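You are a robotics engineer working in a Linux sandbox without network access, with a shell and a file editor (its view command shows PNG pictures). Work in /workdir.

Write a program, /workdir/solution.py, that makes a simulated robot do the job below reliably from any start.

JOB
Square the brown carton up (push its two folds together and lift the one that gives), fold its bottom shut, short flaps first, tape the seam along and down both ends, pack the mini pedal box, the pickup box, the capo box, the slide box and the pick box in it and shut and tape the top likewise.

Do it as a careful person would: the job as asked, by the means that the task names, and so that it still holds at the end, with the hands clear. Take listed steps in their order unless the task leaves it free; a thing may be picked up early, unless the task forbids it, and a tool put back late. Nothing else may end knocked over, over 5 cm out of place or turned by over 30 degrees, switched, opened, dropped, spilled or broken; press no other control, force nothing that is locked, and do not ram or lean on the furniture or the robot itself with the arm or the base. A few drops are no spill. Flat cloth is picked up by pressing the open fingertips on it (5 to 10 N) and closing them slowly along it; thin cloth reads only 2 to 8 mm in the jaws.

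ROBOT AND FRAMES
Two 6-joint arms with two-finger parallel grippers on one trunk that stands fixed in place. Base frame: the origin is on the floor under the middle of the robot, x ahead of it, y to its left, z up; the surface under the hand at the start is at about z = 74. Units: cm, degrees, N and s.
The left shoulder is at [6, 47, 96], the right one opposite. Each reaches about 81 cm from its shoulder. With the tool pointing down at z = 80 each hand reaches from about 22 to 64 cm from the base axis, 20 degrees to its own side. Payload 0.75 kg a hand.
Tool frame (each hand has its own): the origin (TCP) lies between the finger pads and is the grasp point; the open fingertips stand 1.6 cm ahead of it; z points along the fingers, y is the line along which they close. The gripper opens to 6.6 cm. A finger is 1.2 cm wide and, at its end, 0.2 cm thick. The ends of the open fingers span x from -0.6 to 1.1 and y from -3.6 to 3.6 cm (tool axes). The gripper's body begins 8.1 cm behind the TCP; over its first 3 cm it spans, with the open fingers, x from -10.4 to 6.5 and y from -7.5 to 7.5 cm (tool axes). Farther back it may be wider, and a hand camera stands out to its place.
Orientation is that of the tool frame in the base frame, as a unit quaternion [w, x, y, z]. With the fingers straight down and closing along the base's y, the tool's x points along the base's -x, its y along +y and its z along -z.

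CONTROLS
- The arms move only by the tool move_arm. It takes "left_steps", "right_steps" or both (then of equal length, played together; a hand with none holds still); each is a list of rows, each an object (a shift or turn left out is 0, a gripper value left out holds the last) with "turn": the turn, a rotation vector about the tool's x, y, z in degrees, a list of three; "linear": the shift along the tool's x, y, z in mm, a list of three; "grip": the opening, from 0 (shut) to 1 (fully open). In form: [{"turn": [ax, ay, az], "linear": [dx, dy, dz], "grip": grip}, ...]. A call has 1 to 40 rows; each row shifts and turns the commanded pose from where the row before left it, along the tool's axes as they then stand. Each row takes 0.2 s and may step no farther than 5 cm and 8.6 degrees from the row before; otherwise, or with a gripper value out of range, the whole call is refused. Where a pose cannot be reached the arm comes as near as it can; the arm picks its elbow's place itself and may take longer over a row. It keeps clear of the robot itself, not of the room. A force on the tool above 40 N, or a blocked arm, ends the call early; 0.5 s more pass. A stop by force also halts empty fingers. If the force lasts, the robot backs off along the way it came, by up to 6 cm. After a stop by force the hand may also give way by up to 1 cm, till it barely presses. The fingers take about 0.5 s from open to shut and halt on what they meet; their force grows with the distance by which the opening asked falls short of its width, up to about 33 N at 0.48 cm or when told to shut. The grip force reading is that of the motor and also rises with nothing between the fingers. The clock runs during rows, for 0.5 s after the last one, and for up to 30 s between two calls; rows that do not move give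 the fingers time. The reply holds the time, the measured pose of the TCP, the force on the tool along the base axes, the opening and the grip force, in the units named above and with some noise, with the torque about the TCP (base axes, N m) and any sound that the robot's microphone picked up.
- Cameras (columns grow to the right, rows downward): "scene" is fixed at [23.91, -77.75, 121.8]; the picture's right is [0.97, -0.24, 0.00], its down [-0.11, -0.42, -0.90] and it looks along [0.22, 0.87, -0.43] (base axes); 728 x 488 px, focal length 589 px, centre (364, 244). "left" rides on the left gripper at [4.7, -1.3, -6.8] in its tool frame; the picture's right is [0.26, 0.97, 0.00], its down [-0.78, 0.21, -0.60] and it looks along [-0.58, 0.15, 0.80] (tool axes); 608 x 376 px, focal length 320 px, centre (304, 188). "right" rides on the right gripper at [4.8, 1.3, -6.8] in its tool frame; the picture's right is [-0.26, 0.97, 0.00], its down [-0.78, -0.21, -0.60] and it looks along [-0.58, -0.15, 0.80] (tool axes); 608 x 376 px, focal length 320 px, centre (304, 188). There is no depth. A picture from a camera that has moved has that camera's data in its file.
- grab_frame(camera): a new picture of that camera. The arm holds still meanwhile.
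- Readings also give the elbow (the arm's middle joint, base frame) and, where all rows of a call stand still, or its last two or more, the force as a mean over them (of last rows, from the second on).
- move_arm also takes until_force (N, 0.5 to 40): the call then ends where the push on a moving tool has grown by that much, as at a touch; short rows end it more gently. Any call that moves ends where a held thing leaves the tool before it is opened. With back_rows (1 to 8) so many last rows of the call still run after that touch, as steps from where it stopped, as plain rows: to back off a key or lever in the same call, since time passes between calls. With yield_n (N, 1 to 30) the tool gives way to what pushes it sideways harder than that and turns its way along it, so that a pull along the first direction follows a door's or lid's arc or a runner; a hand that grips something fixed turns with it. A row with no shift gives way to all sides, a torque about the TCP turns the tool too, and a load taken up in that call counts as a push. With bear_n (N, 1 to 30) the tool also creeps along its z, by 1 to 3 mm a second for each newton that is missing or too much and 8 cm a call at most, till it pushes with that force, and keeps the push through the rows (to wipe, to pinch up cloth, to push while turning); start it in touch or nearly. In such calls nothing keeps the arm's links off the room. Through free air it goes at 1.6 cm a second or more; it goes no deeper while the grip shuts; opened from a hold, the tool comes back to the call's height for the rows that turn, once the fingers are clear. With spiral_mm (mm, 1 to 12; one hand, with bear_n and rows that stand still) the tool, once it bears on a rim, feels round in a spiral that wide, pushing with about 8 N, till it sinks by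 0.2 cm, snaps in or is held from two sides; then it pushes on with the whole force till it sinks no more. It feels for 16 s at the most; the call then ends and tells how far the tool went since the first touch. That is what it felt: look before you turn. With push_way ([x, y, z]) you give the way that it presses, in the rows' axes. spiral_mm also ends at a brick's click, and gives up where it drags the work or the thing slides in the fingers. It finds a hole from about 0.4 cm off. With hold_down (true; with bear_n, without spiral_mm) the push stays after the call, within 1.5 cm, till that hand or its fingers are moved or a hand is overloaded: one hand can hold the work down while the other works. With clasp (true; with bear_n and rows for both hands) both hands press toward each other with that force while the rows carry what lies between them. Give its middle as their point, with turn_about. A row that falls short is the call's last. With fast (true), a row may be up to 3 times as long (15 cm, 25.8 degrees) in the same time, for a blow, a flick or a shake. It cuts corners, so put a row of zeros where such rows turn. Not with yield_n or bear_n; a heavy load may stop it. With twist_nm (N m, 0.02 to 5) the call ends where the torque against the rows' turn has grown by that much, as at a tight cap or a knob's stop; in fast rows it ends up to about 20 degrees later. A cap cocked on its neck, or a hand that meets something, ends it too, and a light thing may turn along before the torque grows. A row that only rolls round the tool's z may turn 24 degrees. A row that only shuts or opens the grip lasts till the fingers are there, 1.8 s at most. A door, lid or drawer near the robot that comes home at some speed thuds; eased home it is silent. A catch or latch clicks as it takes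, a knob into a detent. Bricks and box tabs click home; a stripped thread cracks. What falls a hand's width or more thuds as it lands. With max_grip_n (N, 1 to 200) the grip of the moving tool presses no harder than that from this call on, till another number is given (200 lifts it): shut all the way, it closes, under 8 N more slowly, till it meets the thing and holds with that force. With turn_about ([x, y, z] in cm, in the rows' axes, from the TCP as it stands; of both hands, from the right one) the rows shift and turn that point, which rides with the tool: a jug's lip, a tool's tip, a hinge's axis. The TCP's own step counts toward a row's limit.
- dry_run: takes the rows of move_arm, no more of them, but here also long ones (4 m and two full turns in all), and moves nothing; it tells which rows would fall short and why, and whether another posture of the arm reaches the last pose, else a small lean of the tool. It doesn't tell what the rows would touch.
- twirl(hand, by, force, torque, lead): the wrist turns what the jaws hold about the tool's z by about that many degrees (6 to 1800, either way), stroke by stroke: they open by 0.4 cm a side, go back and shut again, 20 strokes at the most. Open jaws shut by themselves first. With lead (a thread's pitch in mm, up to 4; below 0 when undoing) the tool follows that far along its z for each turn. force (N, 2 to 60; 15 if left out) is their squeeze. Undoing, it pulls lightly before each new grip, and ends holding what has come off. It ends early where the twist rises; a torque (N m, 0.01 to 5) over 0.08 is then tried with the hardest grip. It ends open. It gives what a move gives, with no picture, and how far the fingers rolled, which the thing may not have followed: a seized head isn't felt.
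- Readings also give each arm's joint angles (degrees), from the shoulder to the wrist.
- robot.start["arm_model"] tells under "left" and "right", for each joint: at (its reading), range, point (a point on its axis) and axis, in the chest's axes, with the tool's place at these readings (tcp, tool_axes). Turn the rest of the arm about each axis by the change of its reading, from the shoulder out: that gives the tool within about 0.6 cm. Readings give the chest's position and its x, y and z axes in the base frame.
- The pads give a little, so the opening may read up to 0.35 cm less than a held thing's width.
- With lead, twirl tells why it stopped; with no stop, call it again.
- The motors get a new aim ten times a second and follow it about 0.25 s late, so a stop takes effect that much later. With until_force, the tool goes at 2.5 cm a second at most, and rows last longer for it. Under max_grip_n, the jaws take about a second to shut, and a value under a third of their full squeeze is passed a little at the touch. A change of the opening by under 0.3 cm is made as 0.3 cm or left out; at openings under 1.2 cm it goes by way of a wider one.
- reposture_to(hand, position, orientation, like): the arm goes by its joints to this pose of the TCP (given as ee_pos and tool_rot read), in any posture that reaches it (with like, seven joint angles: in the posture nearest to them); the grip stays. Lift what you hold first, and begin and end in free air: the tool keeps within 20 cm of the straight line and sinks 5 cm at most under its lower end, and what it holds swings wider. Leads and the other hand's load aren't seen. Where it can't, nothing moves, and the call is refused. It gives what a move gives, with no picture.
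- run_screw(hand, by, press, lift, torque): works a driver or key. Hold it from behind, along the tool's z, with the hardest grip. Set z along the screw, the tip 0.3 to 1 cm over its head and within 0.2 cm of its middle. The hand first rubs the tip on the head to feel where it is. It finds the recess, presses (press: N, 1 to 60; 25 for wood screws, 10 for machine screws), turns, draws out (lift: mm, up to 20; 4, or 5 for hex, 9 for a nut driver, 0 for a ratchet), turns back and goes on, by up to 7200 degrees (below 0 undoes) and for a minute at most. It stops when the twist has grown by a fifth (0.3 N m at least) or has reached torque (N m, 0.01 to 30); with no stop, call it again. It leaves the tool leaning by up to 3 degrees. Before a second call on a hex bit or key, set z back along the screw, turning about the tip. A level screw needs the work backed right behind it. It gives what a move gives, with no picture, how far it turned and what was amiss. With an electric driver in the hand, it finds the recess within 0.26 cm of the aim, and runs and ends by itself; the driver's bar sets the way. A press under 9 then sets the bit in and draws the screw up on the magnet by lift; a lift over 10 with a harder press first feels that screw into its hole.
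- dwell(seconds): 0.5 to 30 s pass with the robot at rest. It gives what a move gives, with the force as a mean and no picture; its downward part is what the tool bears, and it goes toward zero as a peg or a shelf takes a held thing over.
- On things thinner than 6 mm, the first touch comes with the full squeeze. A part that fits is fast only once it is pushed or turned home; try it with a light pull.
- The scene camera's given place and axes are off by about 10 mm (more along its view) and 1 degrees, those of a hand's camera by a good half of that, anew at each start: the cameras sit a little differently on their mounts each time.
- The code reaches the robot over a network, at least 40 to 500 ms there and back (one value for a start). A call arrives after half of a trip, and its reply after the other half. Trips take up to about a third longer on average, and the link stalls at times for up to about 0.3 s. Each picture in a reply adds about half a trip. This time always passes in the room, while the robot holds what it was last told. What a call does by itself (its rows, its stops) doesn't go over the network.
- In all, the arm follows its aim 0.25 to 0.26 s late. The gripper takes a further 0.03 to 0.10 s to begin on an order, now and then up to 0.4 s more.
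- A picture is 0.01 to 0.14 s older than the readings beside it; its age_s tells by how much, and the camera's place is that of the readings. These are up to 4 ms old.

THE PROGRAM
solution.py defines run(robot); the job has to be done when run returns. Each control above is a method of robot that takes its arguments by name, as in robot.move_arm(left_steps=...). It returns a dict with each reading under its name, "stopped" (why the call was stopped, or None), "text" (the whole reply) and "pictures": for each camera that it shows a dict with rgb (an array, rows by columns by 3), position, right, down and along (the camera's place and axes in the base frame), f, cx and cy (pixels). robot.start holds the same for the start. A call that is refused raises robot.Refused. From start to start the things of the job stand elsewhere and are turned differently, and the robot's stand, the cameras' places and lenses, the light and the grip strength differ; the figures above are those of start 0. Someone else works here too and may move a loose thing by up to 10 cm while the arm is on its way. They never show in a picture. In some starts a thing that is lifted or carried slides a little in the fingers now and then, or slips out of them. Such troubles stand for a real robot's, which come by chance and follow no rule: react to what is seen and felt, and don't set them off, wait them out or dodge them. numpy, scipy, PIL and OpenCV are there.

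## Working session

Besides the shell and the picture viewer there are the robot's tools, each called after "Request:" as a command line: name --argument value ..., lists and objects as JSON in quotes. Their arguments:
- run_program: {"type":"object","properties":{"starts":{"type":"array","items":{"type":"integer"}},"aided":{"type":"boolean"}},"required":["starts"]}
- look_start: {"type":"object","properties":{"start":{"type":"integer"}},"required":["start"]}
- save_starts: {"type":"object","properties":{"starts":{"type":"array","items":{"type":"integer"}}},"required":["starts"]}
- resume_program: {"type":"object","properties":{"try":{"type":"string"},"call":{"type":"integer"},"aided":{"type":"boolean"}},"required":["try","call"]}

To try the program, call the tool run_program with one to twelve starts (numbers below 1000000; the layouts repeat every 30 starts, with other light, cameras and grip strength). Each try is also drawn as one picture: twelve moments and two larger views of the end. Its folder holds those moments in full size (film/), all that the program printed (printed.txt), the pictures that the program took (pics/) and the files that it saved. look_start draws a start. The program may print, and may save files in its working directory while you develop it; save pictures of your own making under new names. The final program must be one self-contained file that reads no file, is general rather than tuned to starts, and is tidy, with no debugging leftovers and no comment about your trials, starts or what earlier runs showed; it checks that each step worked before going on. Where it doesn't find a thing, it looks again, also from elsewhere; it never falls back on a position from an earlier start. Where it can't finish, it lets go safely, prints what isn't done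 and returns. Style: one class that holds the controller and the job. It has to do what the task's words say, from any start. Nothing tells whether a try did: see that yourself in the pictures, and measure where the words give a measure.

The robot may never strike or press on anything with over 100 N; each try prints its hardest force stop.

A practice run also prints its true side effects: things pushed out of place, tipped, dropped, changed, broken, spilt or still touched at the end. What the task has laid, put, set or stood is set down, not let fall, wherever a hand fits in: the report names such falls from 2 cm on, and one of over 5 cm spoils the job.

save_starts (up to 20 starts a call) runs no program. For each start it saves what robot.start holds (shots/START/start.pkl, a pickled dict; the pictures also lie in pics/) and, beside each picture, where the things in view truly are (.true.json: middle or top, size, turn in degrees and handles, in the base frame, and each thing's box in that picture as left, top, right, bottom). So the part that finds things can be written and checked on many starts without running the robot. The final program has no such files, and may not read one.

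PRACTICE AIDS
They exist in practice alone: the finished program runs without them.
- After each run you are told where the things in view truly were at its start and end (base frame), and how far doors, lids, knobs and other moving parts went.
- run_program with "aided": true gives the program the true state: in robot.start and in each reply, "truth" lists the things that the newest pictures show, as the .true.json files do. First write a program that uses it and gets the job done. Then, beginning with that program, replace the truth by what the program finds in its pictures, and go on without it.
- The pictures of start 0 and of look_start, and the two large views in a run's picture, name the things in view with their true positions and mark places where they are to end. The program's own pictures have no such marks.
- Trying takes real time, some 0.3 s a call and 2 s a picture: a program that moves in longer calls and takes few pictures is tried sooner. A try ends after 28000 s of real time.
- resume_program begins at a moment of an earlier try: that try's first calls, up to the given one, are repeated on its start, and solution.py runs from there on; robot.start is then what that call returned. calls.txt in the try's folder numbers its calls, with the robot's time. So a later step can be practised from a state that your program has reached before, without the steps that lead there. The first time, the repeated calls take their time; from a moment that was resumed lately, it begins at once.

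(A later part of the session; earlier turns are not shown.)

```bash
cd /workdir && wc -l src/*.py && cat fin.sh dv.sh lg.sh
```

```text
   306 src/a_geom.py
   101 src/b_things.py
   212 src/c_vision.py
   310 src/c_w_fit.py
   366 src/d_control.py
   202 src/e_look.py
   157 src/f_square.py
   230 src/g_carton.py
   161 src/h_tape.py
   127 src/i_pack.py
    73 src/y_job.py
     4 src/z_run.py
  2249 total
#!/bin/bash
# ./fin.sh : final build (notes stripped)
cd /workdir; cat src/[a-z]_*.py | grep -v '^ *self\.note(' > solution.py; python3 -m py_compile solution.py && grep -n "note" solution.py; python3 -m pyflakes solution.py 2>/dev/null; wc -l solution.py
#!/bin/bash
# ./dv.sh dev/xNN.py : practice build
cd /workdir; cat src/[a-y]_*.py dev/truth.py dev/harness.py "$@" > solution.py; python3 -m py_compile solution.py
#!/bin/bash
# ./lg.sh RUN START 'regex' : compact logs
sed -e 's/U\[0, 0, 0, 0\] //g; s/L\[0, 0, 0, 0\]//g; s/L\[90, 90, 90, 90\]/L90/g; s/up-\?0.00 //g; s/up-\?1.00 //g; s/, /,/g; s/-0\.0\([],)]\)/0\1/g; s/\.0\([],) ]\)/\1/g; s/^ *//; s/  */ /g' /workdir/runs/${1}_start$2/log.txt | grep -E "${3:-.}" | uniq
```

```bash
cd /workdir && cat src/h_tape.py
```

```text
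    # ------------------------------------------------------------ the tape gun

    def grasp_handle(self, take):
        self.travel({'right': take(0, 8)[0]}, {'right': 5.4}, rest=1)
        self.confirm('the tape gun', self.gun, shows_colour([self.picture('right')], RED, moved(self.gun, GUN_HANDLE)[0]))
        if self.gun_home is None:
            self.gun_home = self.gun
        self.take_hold('right', take(0), 2.15, 'the handle')

    def drag_gun(self, goal):
        """Takes the gun by its handle and draws it over the table."""
        self.look_at_gun()
        start = self.gun

        def take(slant, skew, roll, share, back=0):
            return glide(start, goal, share) @ gun_grip(slant, skew) @ turn('z', roll) @ shift(0, 0, -back)

        _, skew, _ = choices = grid((0, 10), (-10, 0, 10), (0, 180))
        move = Move(take, choices, (vec(0, 0, 1, 1), vec(8, 0, 0, 8)), 5.4, np.abs(skew) / 8)
        take = self.plan('move the tape gun', {'right': move}, skip=('gun', 'handle'), touch=('table',))['right']
        self.grasp_handle(take)
        self.follow({'right': take(ramp(0, 1))}, rest=1)
        self.grip(right=5.4)
        self.gun = goal
        self.follow({'right': take(1, 8)}, step=2.5, free=True)

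    def plan_tilt(self, gun, grip, purpose):
        """The right hand's way to the gun's handle, and on with it till the gun hangs against the hand in this grip."""
        def take(slant, skew, share, back=0, up=0):
            skewed = gun @ gun_grip(0, skew) @ invert(gun_grip(0))
            tilted = skewed @ shift(15.2, 0, -2.9) @ turn('y', 40 * share) @ shift(-15.2, 0, 2.9)
            return shift(0, 0, up) @ tilted @ grip @ turn('y', (slant - GUN_DROOP) * (1 - share)) @ shift(0, 0, -back)

        slant, skew = choices = grid((0, 8, 16, 24), range(-15, 16, 5))
        course = vec(0, 0, 0.5, 1, 1), vec(8, 0, 0, 0, 0), vec(0, 0, 0, 0, 8)
        move = Move(take, choices, course, 5.4, np.abs(skew) / 12 - slant / 60)
        return self.plan(purpose, {'right': move}, skip=('gun', 'handle'), touch=('table',))['right']

    def lift_gun(self):
        """Raises the handle in a light grip, so that the gun turns against the hand; then grips hard and lifts it."""
        self.look_at_gun()
        try:
            take = self.plan_tilt(self.gun, gun_grip(GUN_DROOP), 'take the tape gun')
        except NoRoom:
            self.drag_gun(self.gun_aside())
            take = self.plan_tilt(self.gun, gun_grip(GUN_DROOP), 'take the tape gun')
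        self.grasp_handle(take)
        self.carry_gun(invert(gun_grip(GUN_DROOP)))
        try:
            self.follow({'right': take(ramp(0, 1.05, count=8))}, step=1.5, rest=2, max_grip_n=12)
        finally:
            self.follow({'right': self.aimed('right')}, rest=4, max_grip_n=200)
        self.follow({'right': take(1, 0, 8)}, step=1.5, rest=1, free=True)

    def carry_gun(self, gun_in_hand):
        self.gun_in_hand = gun_in_hand
        self.carry(('gun', 'handle'), moved(gun_in_hand, GUN_HEAD + GUN_HANDLE), partial(self.lay_gun_down, self.gun))

    def lay_gun_down(self, goal):
        """Sets the gun's head on the table, and lowers the handle, which turns in the fingers."""
        take = self.plan_tilt(goal, invert(self.gun_in_hand), 'lay the tape gun down')
        self.travel({'right': take(1, 0, 8)[0]})
        self.gun = goal
        self.follow({'right': take(ramp(1, 0, count=8))}, step=1, rest=2)
        self.note('laid')
        self.grip(right=5.4)
        self.follow({'right': take(0, 8)}, step=2, free=True)

    def gun_aside(self):
        """A place for the gun that leaves room for packing."""
        x, y, _ = origin(self.gun)
        return stand(np.clip(x, 38, 48), min(y, max(-63, self.table.right + 9)), GUN_MIDDLE, np.clip(yaw_of(self.gun), -15, 15))

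    def gun_is_home(self):
        off = step_between(self.gun_home, self.gun)
        return norm(off[:2]) < 3 and abs(off[5]) < 22

    def gun_tools(self, *course):
        return seam_tools(self.carton.frame, self.gun_in_hand, *course)

    def plan_holds(self):
        """The left hand's ways to hold the long flaps shut ahead of the gun, and later the carton beside it."""
        def hold(along, aside, bearing, slant, roll, up, back=0):
            tips = self.carton.frame @ shift(along, aside, TOP + up)
            return tips @ lean(bearing, slant) @ shift(0, 0, -back) @ turn('z', roll) @ TIPS

        def roll_along(*course):
            return Move(lambda _, *course: self.gun_tools(*course)[None], grid((0,)), course, 2.2)

        along, _, bearing, _, _ = choices = grid((-7, -5, -3), (0,), (-30, -15, 0, 15), (25, 35, 45, 55), (0, 180))
        first = {'left': Move(hold, choices, (vec(8, 4, 0, 0, 0, 7), vec(0, 0, 0, 0, 0, 8)), OPEN, np.abs(along + 3) / 8 + np.abs(bearing) / 40),
                 'right': roll_along(vec(20, 20, 14.5, 14.5, 5, 5), vec(0, 0, -5, 3, 3, 3), vec(100, 100, 100, 100, 92, 92))}
        along, *_ = choices = grid((-7, -4, 0, 4), (6.5,), range(-135, -29, 15), (35, 45, 55, 62), (0, 180))
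        second = {'left': Move(hold, choices, (vec(4, 0, 0, 0, 0, 0), vec(6, 0, 0, 0, 0, 0)), 4, np.abs(along) / 8),
                  'right': roll_along(vec(5, 5, -4, -12.5, -15, -17.5), vec(3, 3, 3, 3.5, -4.5, 0), vec(92, 92, 65, 35, 30, 65))}
        shut = carton_solid(changed(self.carton, upper=[90] * 4))
        return [self.plan('hold the carton for taping', moves, touch=('carton',), skip=('platform',), carton=shut)['left']
                for moves in (first, second)]

    def roll(self, *points, step=0.8):
        """Takes the roller through points: along the seam, above it, the gun's pitch, and the pushes backward and down."""
        along, above, pitch, back, down = [ramp(*values, count=3) for values in zip(*points)]
        tools, forces = self.gun_tools(along, above, pitch), origin(turn('z', yaw_of(self.carton.frame)) @ shift(-back, 0, -down))
        self.follow({'right': pressing('right', tools, tools @ self.gun_in_hand @ ROLLER, forces)}, step=step, swing=4)
        self.note('roll', points[-1])

    def roll_over(self, normal, *points):
        """Rolls from point to point on a face whose normal is the carton's x (0) or z (2).

        Wherever the roller halts, the gun's place in the hand is corrected by where it feels the face to be.
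        """
        first = self.gun_in_hand
        for last, point in zip(points[:1] + points, points):
            for _ in range(3):
                self.roll(last, point)
                to_carton = invert(self.carton.frame) @ self.tool('right')
                miss = (vec(point[0], 0, TOP + point[1]) - origin(to_carton @ self.gun_in_hand @ ROLLER)) * np.eye(3)[normal]
                self.carry_gun(invert(to_carton) @ shift(*miss) @ to_carton @ self.gun_in_hand)
                self.note('felt', miss[normal])
                if norm(origin(self.gun_in_hand) - origin(first)) > 3.5:
                    self.carry_gun(first)
                    raise Trouble('the roller does not meet the carton where it should')
                if norm(miss) < 0.35:
                    break
                last = point

    def tape_seam(self):
        """Tapes up one end, along the seam and down the other end, while the left hand holds the carton."""
        hold, brace = self.plan_holds()
        corner, end, top = HALF_LENGTH + CARD, HALF_LENGTH + CARD + ROLLER_RADIUS, ROLLER_RADIUS
        self.travel({'left': hold(8)[0], 'right': self.gun_tools(20, 0, 100)}, {'left': OPEN}, rest=1)
        self.check_carton([self.picture('left')])
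        self.follow({'left': hold(vec(5, 1))}, step=0.8)
        self.follow({'left': pressed('left', hold(0.5), vec(0, 0, -15))}, step=0.7, rest=1, openings={'left': 4.5})
        self.note('held')
        self.roll((end + 3, -5.5, 102, 0, 0), (end + 0.5, -5.5, 102, 0, 0), step=1.5)
        self.roll_over(0, (end, -5.5, 102, 7, 0), (end, -2.5, 102, 7, -2))
        self.roll((end, -2.5, 102, 7, -2), (end, 0, 102, 7, -2), (end - 0.3, top + 0.8, 102, 6, 0), (corner - 0.4, top + 0.8, 102, 0, 0))
        self.roll_over(2, (corner - 0.4, top, 102, 0, 7), (8, top, 97, 2, 7), (5, top, 92, 2, 7))
        self.carton = changed(self.carton, upper=[90] * 4)
        self.follow({'left': hold(vec(2, 7), vec(0, 8))}, step=1.5, free=True)
        self.travel({'left': brace(4, 6)[0]}, {'left': 4})
        self.follow({'left': join(brace(vec(3, 0.6)), pressed('left', brace(0.4), vec(0, 0, -12)))}, step=1, rest=1)
        self.roll_over(2, (5, top, 92, 2, 7), (0.5, top, 78, 2, 7), (-4, top, 65, 2, 7), (-9, top, 41, 1, 7))
        self.roll((-9, top, 41, 1, 7), (-corner, top, 36, 2, 7), (-end - 0.9, top - 0.4, 34, 1, 2), (-end - 0.9, -0.7, 33, 0, 0))
        self.roll_over(0, (-end, -0.7, 33, -7, 0), (-end, -3, 31, -7, 2), (-end, -5.5, 30, -7, 2))
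        self.passes += 1
        # Rocking the gun forward draws the tape over the blade.
        self.roll((-end, -5.5, 30, -7, 2), (-end - 0.5, -5.5, 48, -3, 0), (-end - 4, -5.5, 62, 0, 0))
        self.roll((-end - 4, -5.5, 62, 0, 0), (-end - 6, -2, 65, 0, 0), (-end - 6, 6, 65, 0, 0), step=1.2)
        self.follow({'left': brace(vec(2, 4), vec(0, 6))}, step=2, free=True)

    def tape(self):
        self.lift_gun()
        self.look_at_held_gun()
        self.tape_seam()
        try:
            self.lay_gun_down(self.gun_home if self.packed else self.gun_aside())
        except NoRoom:
            self.load.put_back()
```

```bash
cd /workdir && cat src/y_job.py src/z_run.py && cat dev/x1.py
```

```text
    # ------------------------------------------------------------ the job

    def withdraw(self):
        """Puts back or lets go what a hand holds, and takes both hands clear."""
        for hand in reversed(HANDS):
            with suppress(Trouble):
                if hand == self.holder and not self.load:
                    self.grip(**{hand: min(self.width(hand) + 2.5, OPEN)})
                self.back_off(hand)
        with suppress(Trouble):
            if self.load:
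                self.load.put_back()
        with suppress(Trouble):
            self.park(*HANDS)

    def within_reach(self, action):
        """Works on the carton's upper end; where there is no room for that, moves the carton instead."""
        try:
            action()
        except NoRoom:
            self.withdraw()
            self.shunt_carton(TAPING, self.taping_room, self.handiness)

    def sealing(self, end):
        return [(f'fold the short {end} flaps', lambda: min(self.carton.upper[1::2]) > 74,
                 partial(self.within_reach, self.fold_short_flaps), self.look_at_carton),
                (f'fold the long {end} flaps', lambda: min(self.carton.upper[::2]) > 42,
                 partial(self.within_reach, self.fold_long_flaps), self.look_at_carton),
                (f'tape the {end}', lambda: end in self.taped, partial(self.within_reach, self.tape), partial(self.look_at_tape, end))]

    def steps(self):
        """For each step of the job: its aim, whether that is reached, what to do for it, and how to see the outcome."""
        return [('square the carton up', lambda: self.carton.shear > 72, self.square_up, self.look_at_carton),
                ('stand the carton up', lambda: not lying(self.carton),
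                 lambda: self.stand_up(self.closing_place(ON_FLAPS)), self.look_at_carton),
                *self.sealing('bottom'),
                ('turn the carton over', lambda: self.carton.lower[0] == 90 and not lying(self.carton), self.turn_over, self.look_at_carton),
                *[(f'pack the {name}', lambda name=name: name in self.packed, partial(self.pack, name), partial(self.look_at_box, name))
                  for name in BOXES],
                ('raise the long flap again', lambda: self.carton.upper[0] > -12,
                 lambda: self.work_flap(self.closing_place(ON_BOTTOM), 46, 0, 3), self.look_at_carton),
                *self.sealing('top'),
                ('put the tape gun back', self.gun_is_home, lambda: self.drag_gun(self.gun_home), self.look_at_gun)]

    def attempt(self, aim, reached, action, look):
        """Acts and looks in turn, till the aim is reached."""
        for _ in range(TRIES):
            if reached():
                return
            looks = [look]
            try:
                action()
            except Trouble as trouble:
                print(f'While trying to {aim}: {trouble}.')
                self.withdraw()
                looks = dict.fromkeys([self.look_at_carton, look])
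            for each in looks:
                each()
        if not reached():
            raise Trouble(f'{TRIES} tries to {aim} were in vain')

    def do_job(self):
        steps = self.steps()
        try:
            self.survey()
            while steps:
                self.attempt(*steps[0])
                steps.pop(0)
            print('The carton is packed and taped shut.')
        except Trouble as trouble:
            print(f'Giving up, as {trouble}. Not done:', '; '.join(step[0] for step in steps))
        self.withdraw()


def run(robot):
    CartonPacker(robot).do_job()
class X(Dev):
    NOTES = ('upright', 'left gone', 'stood', 'carried', 'bent', 'shorts')
def run(robot): practise(robot, X)
```

```bash
cd /workdir && cat src/a_geom.py src/b_things.py
```

```text
"""Squares a flat carton, tapes its bottom, packs five boxes in it and tapes it shut.

Units are cm, degrees, N and s. A frame is a 4 x 4 matrix, given in the base frame unless
said otherwise. Most functions take stacks of frames, so that many candidate motions can
be judged at once. A solid is a list of blocks, each a frame with its three half sizes.
"""
import itertools
import re
from contextlib import suppress
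from functools import cache, partial
from types import SimpleNamespace

import cv2
import numpy as np
from scipy.optimize import minimize
from scipy.spatial.transform import Rotation

HANDS = ('left', 'right')
OTHER = {'left': 'right', 'right': 'left'}
TABLE = 74.0


class Trouble(Exception):
    """A step did not work."""


class NoRoom(Trouble):
    """A step cannot be done as things stand."""


# ---------------------------------------------------------------- geometry

def vec(*values):
    return np.array(values, float)


def norm(v):
    return np.linalg.norm(v, axis=-1)


def unit(v):
    return v / norm(v)[..., None]


def sin(degrees):
    return np.sin(np.radians(degrees))


def cos(degrees):
    return np.cos(np.radians(degrees))


def atan(y, x):
    return np.degrees(np.arctan2(y, x))


def wrap(degrees, period=360):
    return (degrees + period / 2) % period - period / 2


def grid(*ranges):
    """All combinations of the values, as columns that broadcast against a row of waypoints."""
    return [values.reshape(-1, 1).astype(float) for values in np.meshgrid(*ranges, indexing='ij')]


def shift(x=0.0, y=0.0, z=0.0):
    offset = np.stack(np.broadcast_arrays(x, y, z), -1)
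    frame = np.zeros(offset.shape[:-1] + (4, 4)) + np.eye(4)
    frame[..., :3, 3] = offset
    return frame


def turn(axis, degrees):
    i, j = {'x': (1, 2), 'y': (2, 0), 'z': (0, 1)}[axis]
    frame = np.zeros(np.shape(degrees) + (4, 4)) + np.eye(4)
    frame[..., i, i] = frame[..., j, j] = cos(degrees)
    frame[..., j, i] = sin(degrees)
    frame[..., i, j] = -frame[..., j, i]
    return frame


def stand(x, y, z, yaw):
    return shift(x, y, z) @ turn('z', yaw)


def lean(toward, degrees):
    """A tool that points down and leans its tips along the bearing `toward`.

    Its jaws close across that bearing, and its camera is on the low side.
    """
    return turn('z', toward) @ turn('y', 180 - np.asarray(degrees))


def origin(frame):
    return frame[..., :3, 3]


def yaw_of(frame):
    return atan(frame[..., 1, 0], frame[..., 0, 0])


def invert(frame):
    back = np.zeros_like(frame)
    back[..., :3, :3] = np.swapaxes(frame[..., :3, :3], -1, -2)
    back[..., :3, 3:] = -back[..., :3, :3] @ frame[..., :3, 3:]
    back[..., 3, 3] = 1
    return back


def apply(frame, points):
    return points @ np.swapaxes(frame[..., :3, :3], -1, -2) + frame[..., None, :3, 3]


def step_frame(step):
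    """The frame of a shift and a rotation vector, six numbers in all."""
    frame = shift(*step[:3])
    frame[:3, :3] = Rotation.from_rotvec(step[3:], degrees=True).as_matrix()
    return frame


def step_between(a, b):
    """The shift and the rotation vector from a to b, in the axes of a."""
    change = invert(a) @ b
    return np.r_[origin(change), Rotation.from_matrix(change[:3, :3]).as_rotvec(degrees=True)]


def part_way(path, share):
    """The frame at a share of the way along a path."""
    leg = min(int(share * (len(path) - 1)), len(path) - 2)
    return path[leg] @ step_frame(step_between(path[leg], path[leg + 1]) * (share * (len(path) - 1) - leg))


def glide(start, goal, share):
    """A level frame at a share of the way from one to another."""
    x, y, z = (start[..., k, 3] + (goal[..., k, 3] - start[..., k, 3]) * share for k in range(3))
    return stand(x, y, z, yaw_of(start) + wrap(yaw_of(goal) - yaw_of(start)) * share)


def ramp(*values, count=5):
    """Evenly spaced values from each of the given ones to the next."""
    return np.interp(np.arange((len(values) - 1) * count + 1) / count, np.arange(len(values)), values)


def join(*paths):
    """Paths, or stacks of candidate paths, one after the other."""
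    paths = [path if path.ndim > 2 else path[None] for path in paths]
    stack = np.broadcast_shapes(*[path.shape[:-3] for path in paths])
    return np.concatenate([np.broadcast_to(path, stack + path.shape[-3:]) for path in paths], -3)


def block(frame, *size):
    return frame, vec(*size) / 2


def ring(frame, radius, count):
    """A circle on a frame's x-y plane, made of blocks that are mere lines."""
    return [block(frame @ turn('z', 360 * k / count) @ shift(radius * (2 + cos(180 / count)) / 3), 0, 2 * radius * sin(180 / count), 0)
            for k in range(count)]


def moved(frame, solid):
    return [(frame @ part, half) for part, half in solid]


def distance(points, solid):
    """How far the points are from a solid; below zero inside it."""
    nearest = np.full(points.shape[:-1], 99.0)
    for frame, half in solid:
        out = np.abs(apply(invert(frame), points)) - half
        x, y, z = out[..., 0], out[..., 1], out[..., 2]
        gap = np.sqrt(np.maximum(x, 0) ** 2 + np.maximum(y, 0) ** 2 + np.maximum(z, 0) ** 2)
        nearest = np.minimum(nearest, gap + np.minimum(np.maximum(np.maximum(x, y), z), 0))
    return nearest


def outline(solid, spacing=2.5):
    """Points along the edges of a solid."""
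    points = []
    for frame, half in solid:
        shares = np.array(list(itertools.product(*[np.linspace(-1, 1, int(2 * h / spacing) + 2) for h in half])))
        points.append(apply(frame, shares[(np.abs(shares) == 1).sum(1) >= 2] * half))
    return np.vstack(points)


# ---------------------------------------------------------------- the arms

SHOULDER = {'left': vec(6, 47, 96), 'right': vec(6, -47, 96)}
JOINT_SIGN = {'left': vec(-1, 1, 1, -1, 1, -1), 'right': np.ones(6)}
UPPER_ARM, FOREARM, HAND = vec(5.95, 0, 30), 30.0, 19.97
# The wrist is kept bent one way, so that no move runs through its singular posture.
JOINT_LOW = vec(-174, -103, 3, -174, 10, -174.5)
JOINT_HIGH = vec(174, 69, 177, 174, 122, 174.5)
# In N m for each degree.
STIFFNESS = vec(2.65, 2.65, 3.5, 1.25, 1.4, 1.0)
OPEN = 6.6
# The tool's frame, seen from the middle of the fingertips.
TIPS = shift(-0.25, 0, -1.6)
TIP_CORNERS = np.array([(x, y, 0) for x in (-0.6, 0.6) for y in (-0.2, 0.2)])
PLATFORM = [block(shift(-1.5, 0, 64.8), 40, 200, 40)]

# Balls (x, y, z, radius) that fill a finger, from its face outward, and the rest of the left hand.
FINGER_BALLS = np.array(
    [(x, y, z, r) for xs, y, z, r in [((-0.2, 0.7), 0.15, 1.35, 0.25), ((-0.4, 0.75), 0.38, 0.5, 0.4),
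                                      ((-0.65, 0.85), 0.67, -0.6, 0.65), ((-0.95, 0.95), 1.0, -2, 0.95),
                                      ((-1.7, 0, 1.3), 1.35, -4.2, 1.3), ((-1, 1), 1.4, -6.4, 1.35)] for x in xs])
PALM_BALLS = np.array(
    [(x, y, -9.2, 1.25) for x in (-1.8, 1.4) for y in np.linspace(-6.4, 6.4, 8)]
    + [(x, y, z, r) for x, z, r in [(-1.2, -11.7, 2.2), (-5.3, -12.4, 1.2), (-8, -12.2, 1.6), (-10.2, -11.3, 1.6)]
       for y in (-1, 1)]
    + [(4.9, -1.9, -8.6, 1.4), (4.9, -0.7, -8.6, 1.4)] + [(0, 0, z, 3.8) for z in (-15.5, -18, -20)])


def arm_frames(hand, q):
    """The frames of the elbow and of the tool at these joint angles."""
    q = np.moveaxis(q, -1, 0)
    elbow = stand(*SHOULDER[hand], q[0]) @ turn('y', q[1]) @ shift(*UPPER_ARM) @ turn('y', q[2])
    return elbow, elbow @ stand(0, 0, FOREARM, q[3]) @ turn('y', q[4]) @ stand(0, 0, HAND, q[5])


def forward(hand, q):
    return arm_frames(hand, q)[1]


def wrist_of(tool):
    return origin(tool) - tool[..., :3, 2] * HAND


def inverse(hand, tool):
    """The joint angles for a frame of the tool; those of a stretched arm where it is out of reach."""
    x, y, z = np.moveaxis(wrist_of(tool) - SHOULDER[hand], -1, 0)
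    out, upper, crank = np.hypot(x, y), norm(UPPER_ARM), atan(UPPER_ARM[0], UPPER_ARM[2])
    bend = np.degrees(np.arccos(np.clip((out ** 2 + z ** 2 - upper ** 2 - FOREARM ** 2) / (2 * upper * FOREARM), -1, 1)))
    base, lift = atan(y, x), atan(out, z) - atan(FOREARM * sin(bend), upper + FOREARM * cos(bend)) - crank
    m = turn('y', -lift - bend - crank) @ turn('z', -base) @ tool
    return np.stack([base, lift, bend + crank, atan(m[..., 1, 2], m[..., 0, 2]),
                     atan(np.hypot(m[..., 0, 2], m[..., 1, 2]), m[..., 2, 2]), atan(m[..., 2, 1], -m[..., 2, 0])], -1)


def lag(q, drive):
    """How far the soft joints stay behind their aims: through friction against the way they are driven, and by sagging."""
    forearm = sin(q[1] + q[2])
    load = sin(q[1] + 11) + 0.67 * forearm
    return drive * vec(0.14, 0.53 + 0.43 * abs(load), 0.43, 0.15, 0.25, 0.15) - vec(0, 1.13 * load, 0.42 * forearm, 0, 0, 0)


def pressing(hand, tools, points, forces):
    """The frames to aim at so that the soft arm, held at `tools`, pushes with `forces` at the frames `points`."""
    q = inverse(hand, tools)
    nudged = forward(hand, q[..., None, :] + np.eye(6)) @ (invert(tools) @ points)[..., None, :, :]
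    torques = ((origin(nudged) - origin(points)[..., None, :]) * forces[..., None, :]).sum(-1) * np.degrees(0.01)
    return forward(hand, q + torques / STIFFNESS)


def pressed(hand, tools, forces):
    """The same for a push with the fingertips."""
    return pressing(hand, tools, tools @ invert(TIPS), forces)


def slack(hand, paths):
    """How far paths stay from the limits of the arm, in cm; five degrees count as one."""
    q = inverse(hand, paths)
    limits = np.minimum(q - JOINT_LOW, JOINT_HIGH - q).min(-1) / 5
    reach = 60.4 - norm(wrist_of(paths) - SHOULDER[hand])
    jumps = np.abs(np.diff(q, axis=-2)).max((-1, -2), initial=0) > 150
    # The housing on the back of the hand can meet the forearm.
    toward_arm = -0.76 * sin(q[..., 4]) * cos(q[..., 5]) - 0.65 * cos(q[..., 4])
    housing = 13.4 * np.sqrt(1 - np.clip(toward_arm, 0, 1) ** 2) - 6
    return np.minimum(np.minimum(limits, reach), housing).min(-1) - 20 * jumps


def hand_balls(hand, opening):
    """The balls of a hand in the tool's frame. Those of the fingertips come first."""
    finger = FINGER_BALLS + vec(0, opening / 2, 0, 0)
    fingers = np.stack([finger, finger * vec(1, -1, 1, 1)], 1).reshape(-1, 4)
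    return np.vstack([fingers, PALM_BALLS * vec(1, 1 if hand == 'left' else -1, 1, 1)])


def arm_balls(hand, q, balls):
    """The centres and radii of the balls of a hand, and of more balls along its arm."""
    elbow, tool = arm_frames(hand, q)
    elbow, shares = origin(elbow)[..., None, :], np.linspace(0, 1, 7)[:-1, None]
    links = [elbow + (end - elbow) * shares for end in (wrist_of(tool)[..., None, :], SHOULDER[hand])]
    return np.concatenate([apply(tool, balls[:, :3])] + links, -2), np.r_[balls[:, 3], [3.8] * 6, [4.5] * 6]


def read_tool(hand, reading):
    w, x, y, z = reading[hand + '_tool_rot']
    frame = shift(*reading[hand + '_ee_pos'])
    frame[:3, :3] = Rotation.from_quat([x, y, z, w]).as_matrix()
    return frame


def read_joints(hand, reading):
    return vec(*reading[hand + '_joint angles'])[[0, 1, 3, 4, 5, 6]] * JOINT_SIGN[hand]


def read_camera(picture):
    u, _, vt = np.linalg.svd(np.column_stack([picture['right'], picture['down'], picture['along']]))
    frame = shift(*picture['position'])
    frame[:3, :3] = u @ vt
    return frame


# Where each arm waits, clear of the work.
REST = {hand: inverse(hand, shift(34, 38 * side, 108) @ lean(0, 0)) for hand, side in zip(HANDS, (1, -1))}


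# ---------------------------------------------------------------- the things

# Each box's size, its colour, and its spot in the carton: along, across and above the floor.
BOXES = {
    'pickup box': SimpleNamespace(size=vec(9.2, 4.6, 3.2), colour=(175, 22, 0.3), spot=(6, -2.2, 0)),
    'slide box': SimpleNamespace(size=vec(7, 3.2, 3.2), colour=(3, 10, 0.52), spot=(-6, -2.4, 0)),
    'mini pedal box': SimpleNamespace(size=vec(10.2, 5.2, 4.4), colour=(24, 10, 0.66), spot=(-0.35, -1.9, 0)),
    'capo box': SimpleNamespace(size=vec(8, 3.8, 2.4), colour=(277, 25, 0.24), spot=(0, -1.9, 4.4)),
    'pick box': SimpleNamespace(size=vec(5.8, 3.6, 2), colour=(50, 9, 0.58), spot=(0, -1.9, 6.8))}
TRAY_FLOOR, TRAY_BLUE = TABLE + 0.4, (212, 25, 0.2)
TRAY = [block(shift(0, 0, 0.2), 32, 19, 0.4)] + [
    part for side in (1, -1) for part in (block(shift(15.7 * side, 0, 0.6), 0.6, 19, 1.2),
                                          block(shift(0, 9.2 * side, 0.6), 32, 0.6, 1.2))]
# The leaflet, from the middle of its foot: the sheet that leans back, the space under it, and the sheet's edges.
SHEET = turn('y', -60) @ shift(15.2)
LEAFLET = [block(SHEET @ shift(0, 0, -4), 31.4, 43, 8), block(shift(13, 0, 5), 12, 43, 10)]
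LEAFLET_EDGES = [block(SHEET, 30.4, 42, 0)]

# The tape gun lies on its side: x runs from the handle to the roller, and the roll is on the side of y.
GUN_MIDDLE = TABLE + 2.9
GUN_HANDLE = [block(shift(-9, -1.6, 0), 12.8, 2.2, 3.2)]
GUN_HEAD = [block(stand(3.4, 0.9, 0, yaw), 10.6, 4.4, 5.8) for yaw in (0, 45, 90, 135)] + [
    block(shift(11.5, -3.8, 0), 7.2, 4.8, 5.8)]
ROLLER, ROLLER_RADIUS = shift(14, -5.05, 0), 1.2
# What the pictures show of it: the edges of the handle, the roll, its hub and the roller; and where it is red.
GUN_EDGES = ([block(shift(-9.05, -1.65, 0), 12.7, 2.1, 3)] + ring(shift(3.4, 0.9, 2.4), 5.4, 28)
             + ring(shift(3.4, 0.9, 2.4), 3.8, 20) + ring(ROLLER @ shift(0, 0, 2.5), ROLLER_RADIUS, 8))
GUN_RED, RED = GUN_HANDLE + [block(stand(3.4, 0.9, 0, yaw), 6.8, 3, 1) for yaw in (0, 45, 90, 135)], (2, 13, 0.25)
# Lifted by its handle, the gun turns in the fingers till the handle meets the hand.
GUN_DROOP = 56

# The carton's frame lies in the middle of its tube, with x along the long walls and z toward the
# upper flaps. The walls count counterclockwise from the long one on the side of -y.
CARD, FLAP = 0.36, 8.1
HALF_LENGTH, HALF_WIDTH = 11.0, 8.0
WALL_WIDTH, HINGE_HEIGHT = (2 * HALF_LENGTH, 2 * HALF_WIDTH) * 2, (5.05, 4.7) * 2
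TOP = HINGE_HEIGHT[0] + CARD / 2
ON_FLAPS, ON_BOTTOM = TABLE + HINGE_HEIGHT[0] + FLAP, TABLE + TOP
# From this shear on, the walls no longer lie locked on each other.
AJAR = 8
# The x, y and yaw that are best for taping, for tipping over and for packing.
TAPING, TIPPING, PACKING = (37, -14, -40), (37, -16, -84), (36, -26, 12)
# The roller's way over the carton, in outline: along the seam, above it, and the gun's pitch.
SEAM = vec(18, 15, 5, -4, -13.5, -12.5, -16.5, -18.5), vec(1, -5.5, 1, 1, -1.5, -5.5, -5.5, 5), vec(102, 102, 92, 65, 33, 30, 62, 65)


def box_solid(name):
    return [block(np.eye(4), *BOXES[name].size)]


def gun_grip(slant, skew=0):
    """The tool's frame on the gun's handle."""
    return shift(-5, -1.6, 0.3) @ lean(skew, slant) @ turn('z', 180)


def seam_tools(carton_frame, gun_in_hand, along, above, pitch):
    """The tool's frames that bring the roller to places along the seam, reckoned from the shut flaps' face."""
    roller = carton_frame @ shift(along, 0, TOP + above) @ turn('y', pitch) @ turn('x', 90)
    return roller @ invert(ROLLER) @ invert(gun_in_hand)


def new_carton(frame, shear=90.0, upper=(0, 0, 0, 0), lower=(0, 0, 0, 0)):
    """A carton whose walls meet at the angle `shear`, with its flaps folded in by the given angles."""
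    return SimpleNamespace(frame=frame, shear=shear, upper=list(upper), lower=list(lower))


def changed(thing, **changes):
    return SimpleNamespace(**{**vars(thing), **changes})


def lying_carton(ground, shear):
    """The carton on its front wall, whose middle is the origin of `ground`."""
    return new_carton(ground @ turn('x', 90) @ shift(HALF_WIDTH * cos(shear), CARD + HALF_WIDTH * sin(shear)), shear)


def ground_of(carton):
    return carton.frame @ invert(lying_carton(np.eye(4), carton.shear).frame)


def wall_frame(carton, k):
    """The middle of a wall, with y pointing inward."""
    across = shift(HALF_LENGTH) @ turn('z', carton.shear) if k % 2 else shift(
        -HALF_WIDTH * cos(carton.shear), -HALF_WIDTH * sin(carton.shear))
    return carton.frame @ turn('z', 180 * (k // 2)) @ across @ shift(0, -CARD / 2)


def flap_frame(carton, k, angle, lower=False):
    """The hinge of a flap, with z along the flap and y to its inner side."""
    return wall_frame(carton, k) @ turn('y', 180 * lower) @ shift(0, 0, HINGE_HEIGHT[k]) @ turn('x', -np.asarray(angle))


def flap_block(carton, k, angle, lower=False):
    return block(flap_frame(carton, k, angle, lower) @ shift(0, 0, FLAP / 2), WALL_WIDTH[k] - 0.6, CARD, FLAP)


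def carton_solid(carton, without=()):
    """The walls and the flaps, but for the upper flaps that are named."""
    return ([block(wall_frame(carton, k), WALL_WIDTH[k], CARD, 2 * HINGE_HEIGHT[k]) for k in range(4)]
            + [flap_block(carton, k, carton.lower[k], True) for k in range(4)]
            + [flap_block(carton, k, carton.upper[k]) for k in range(4) if k not in without])
```

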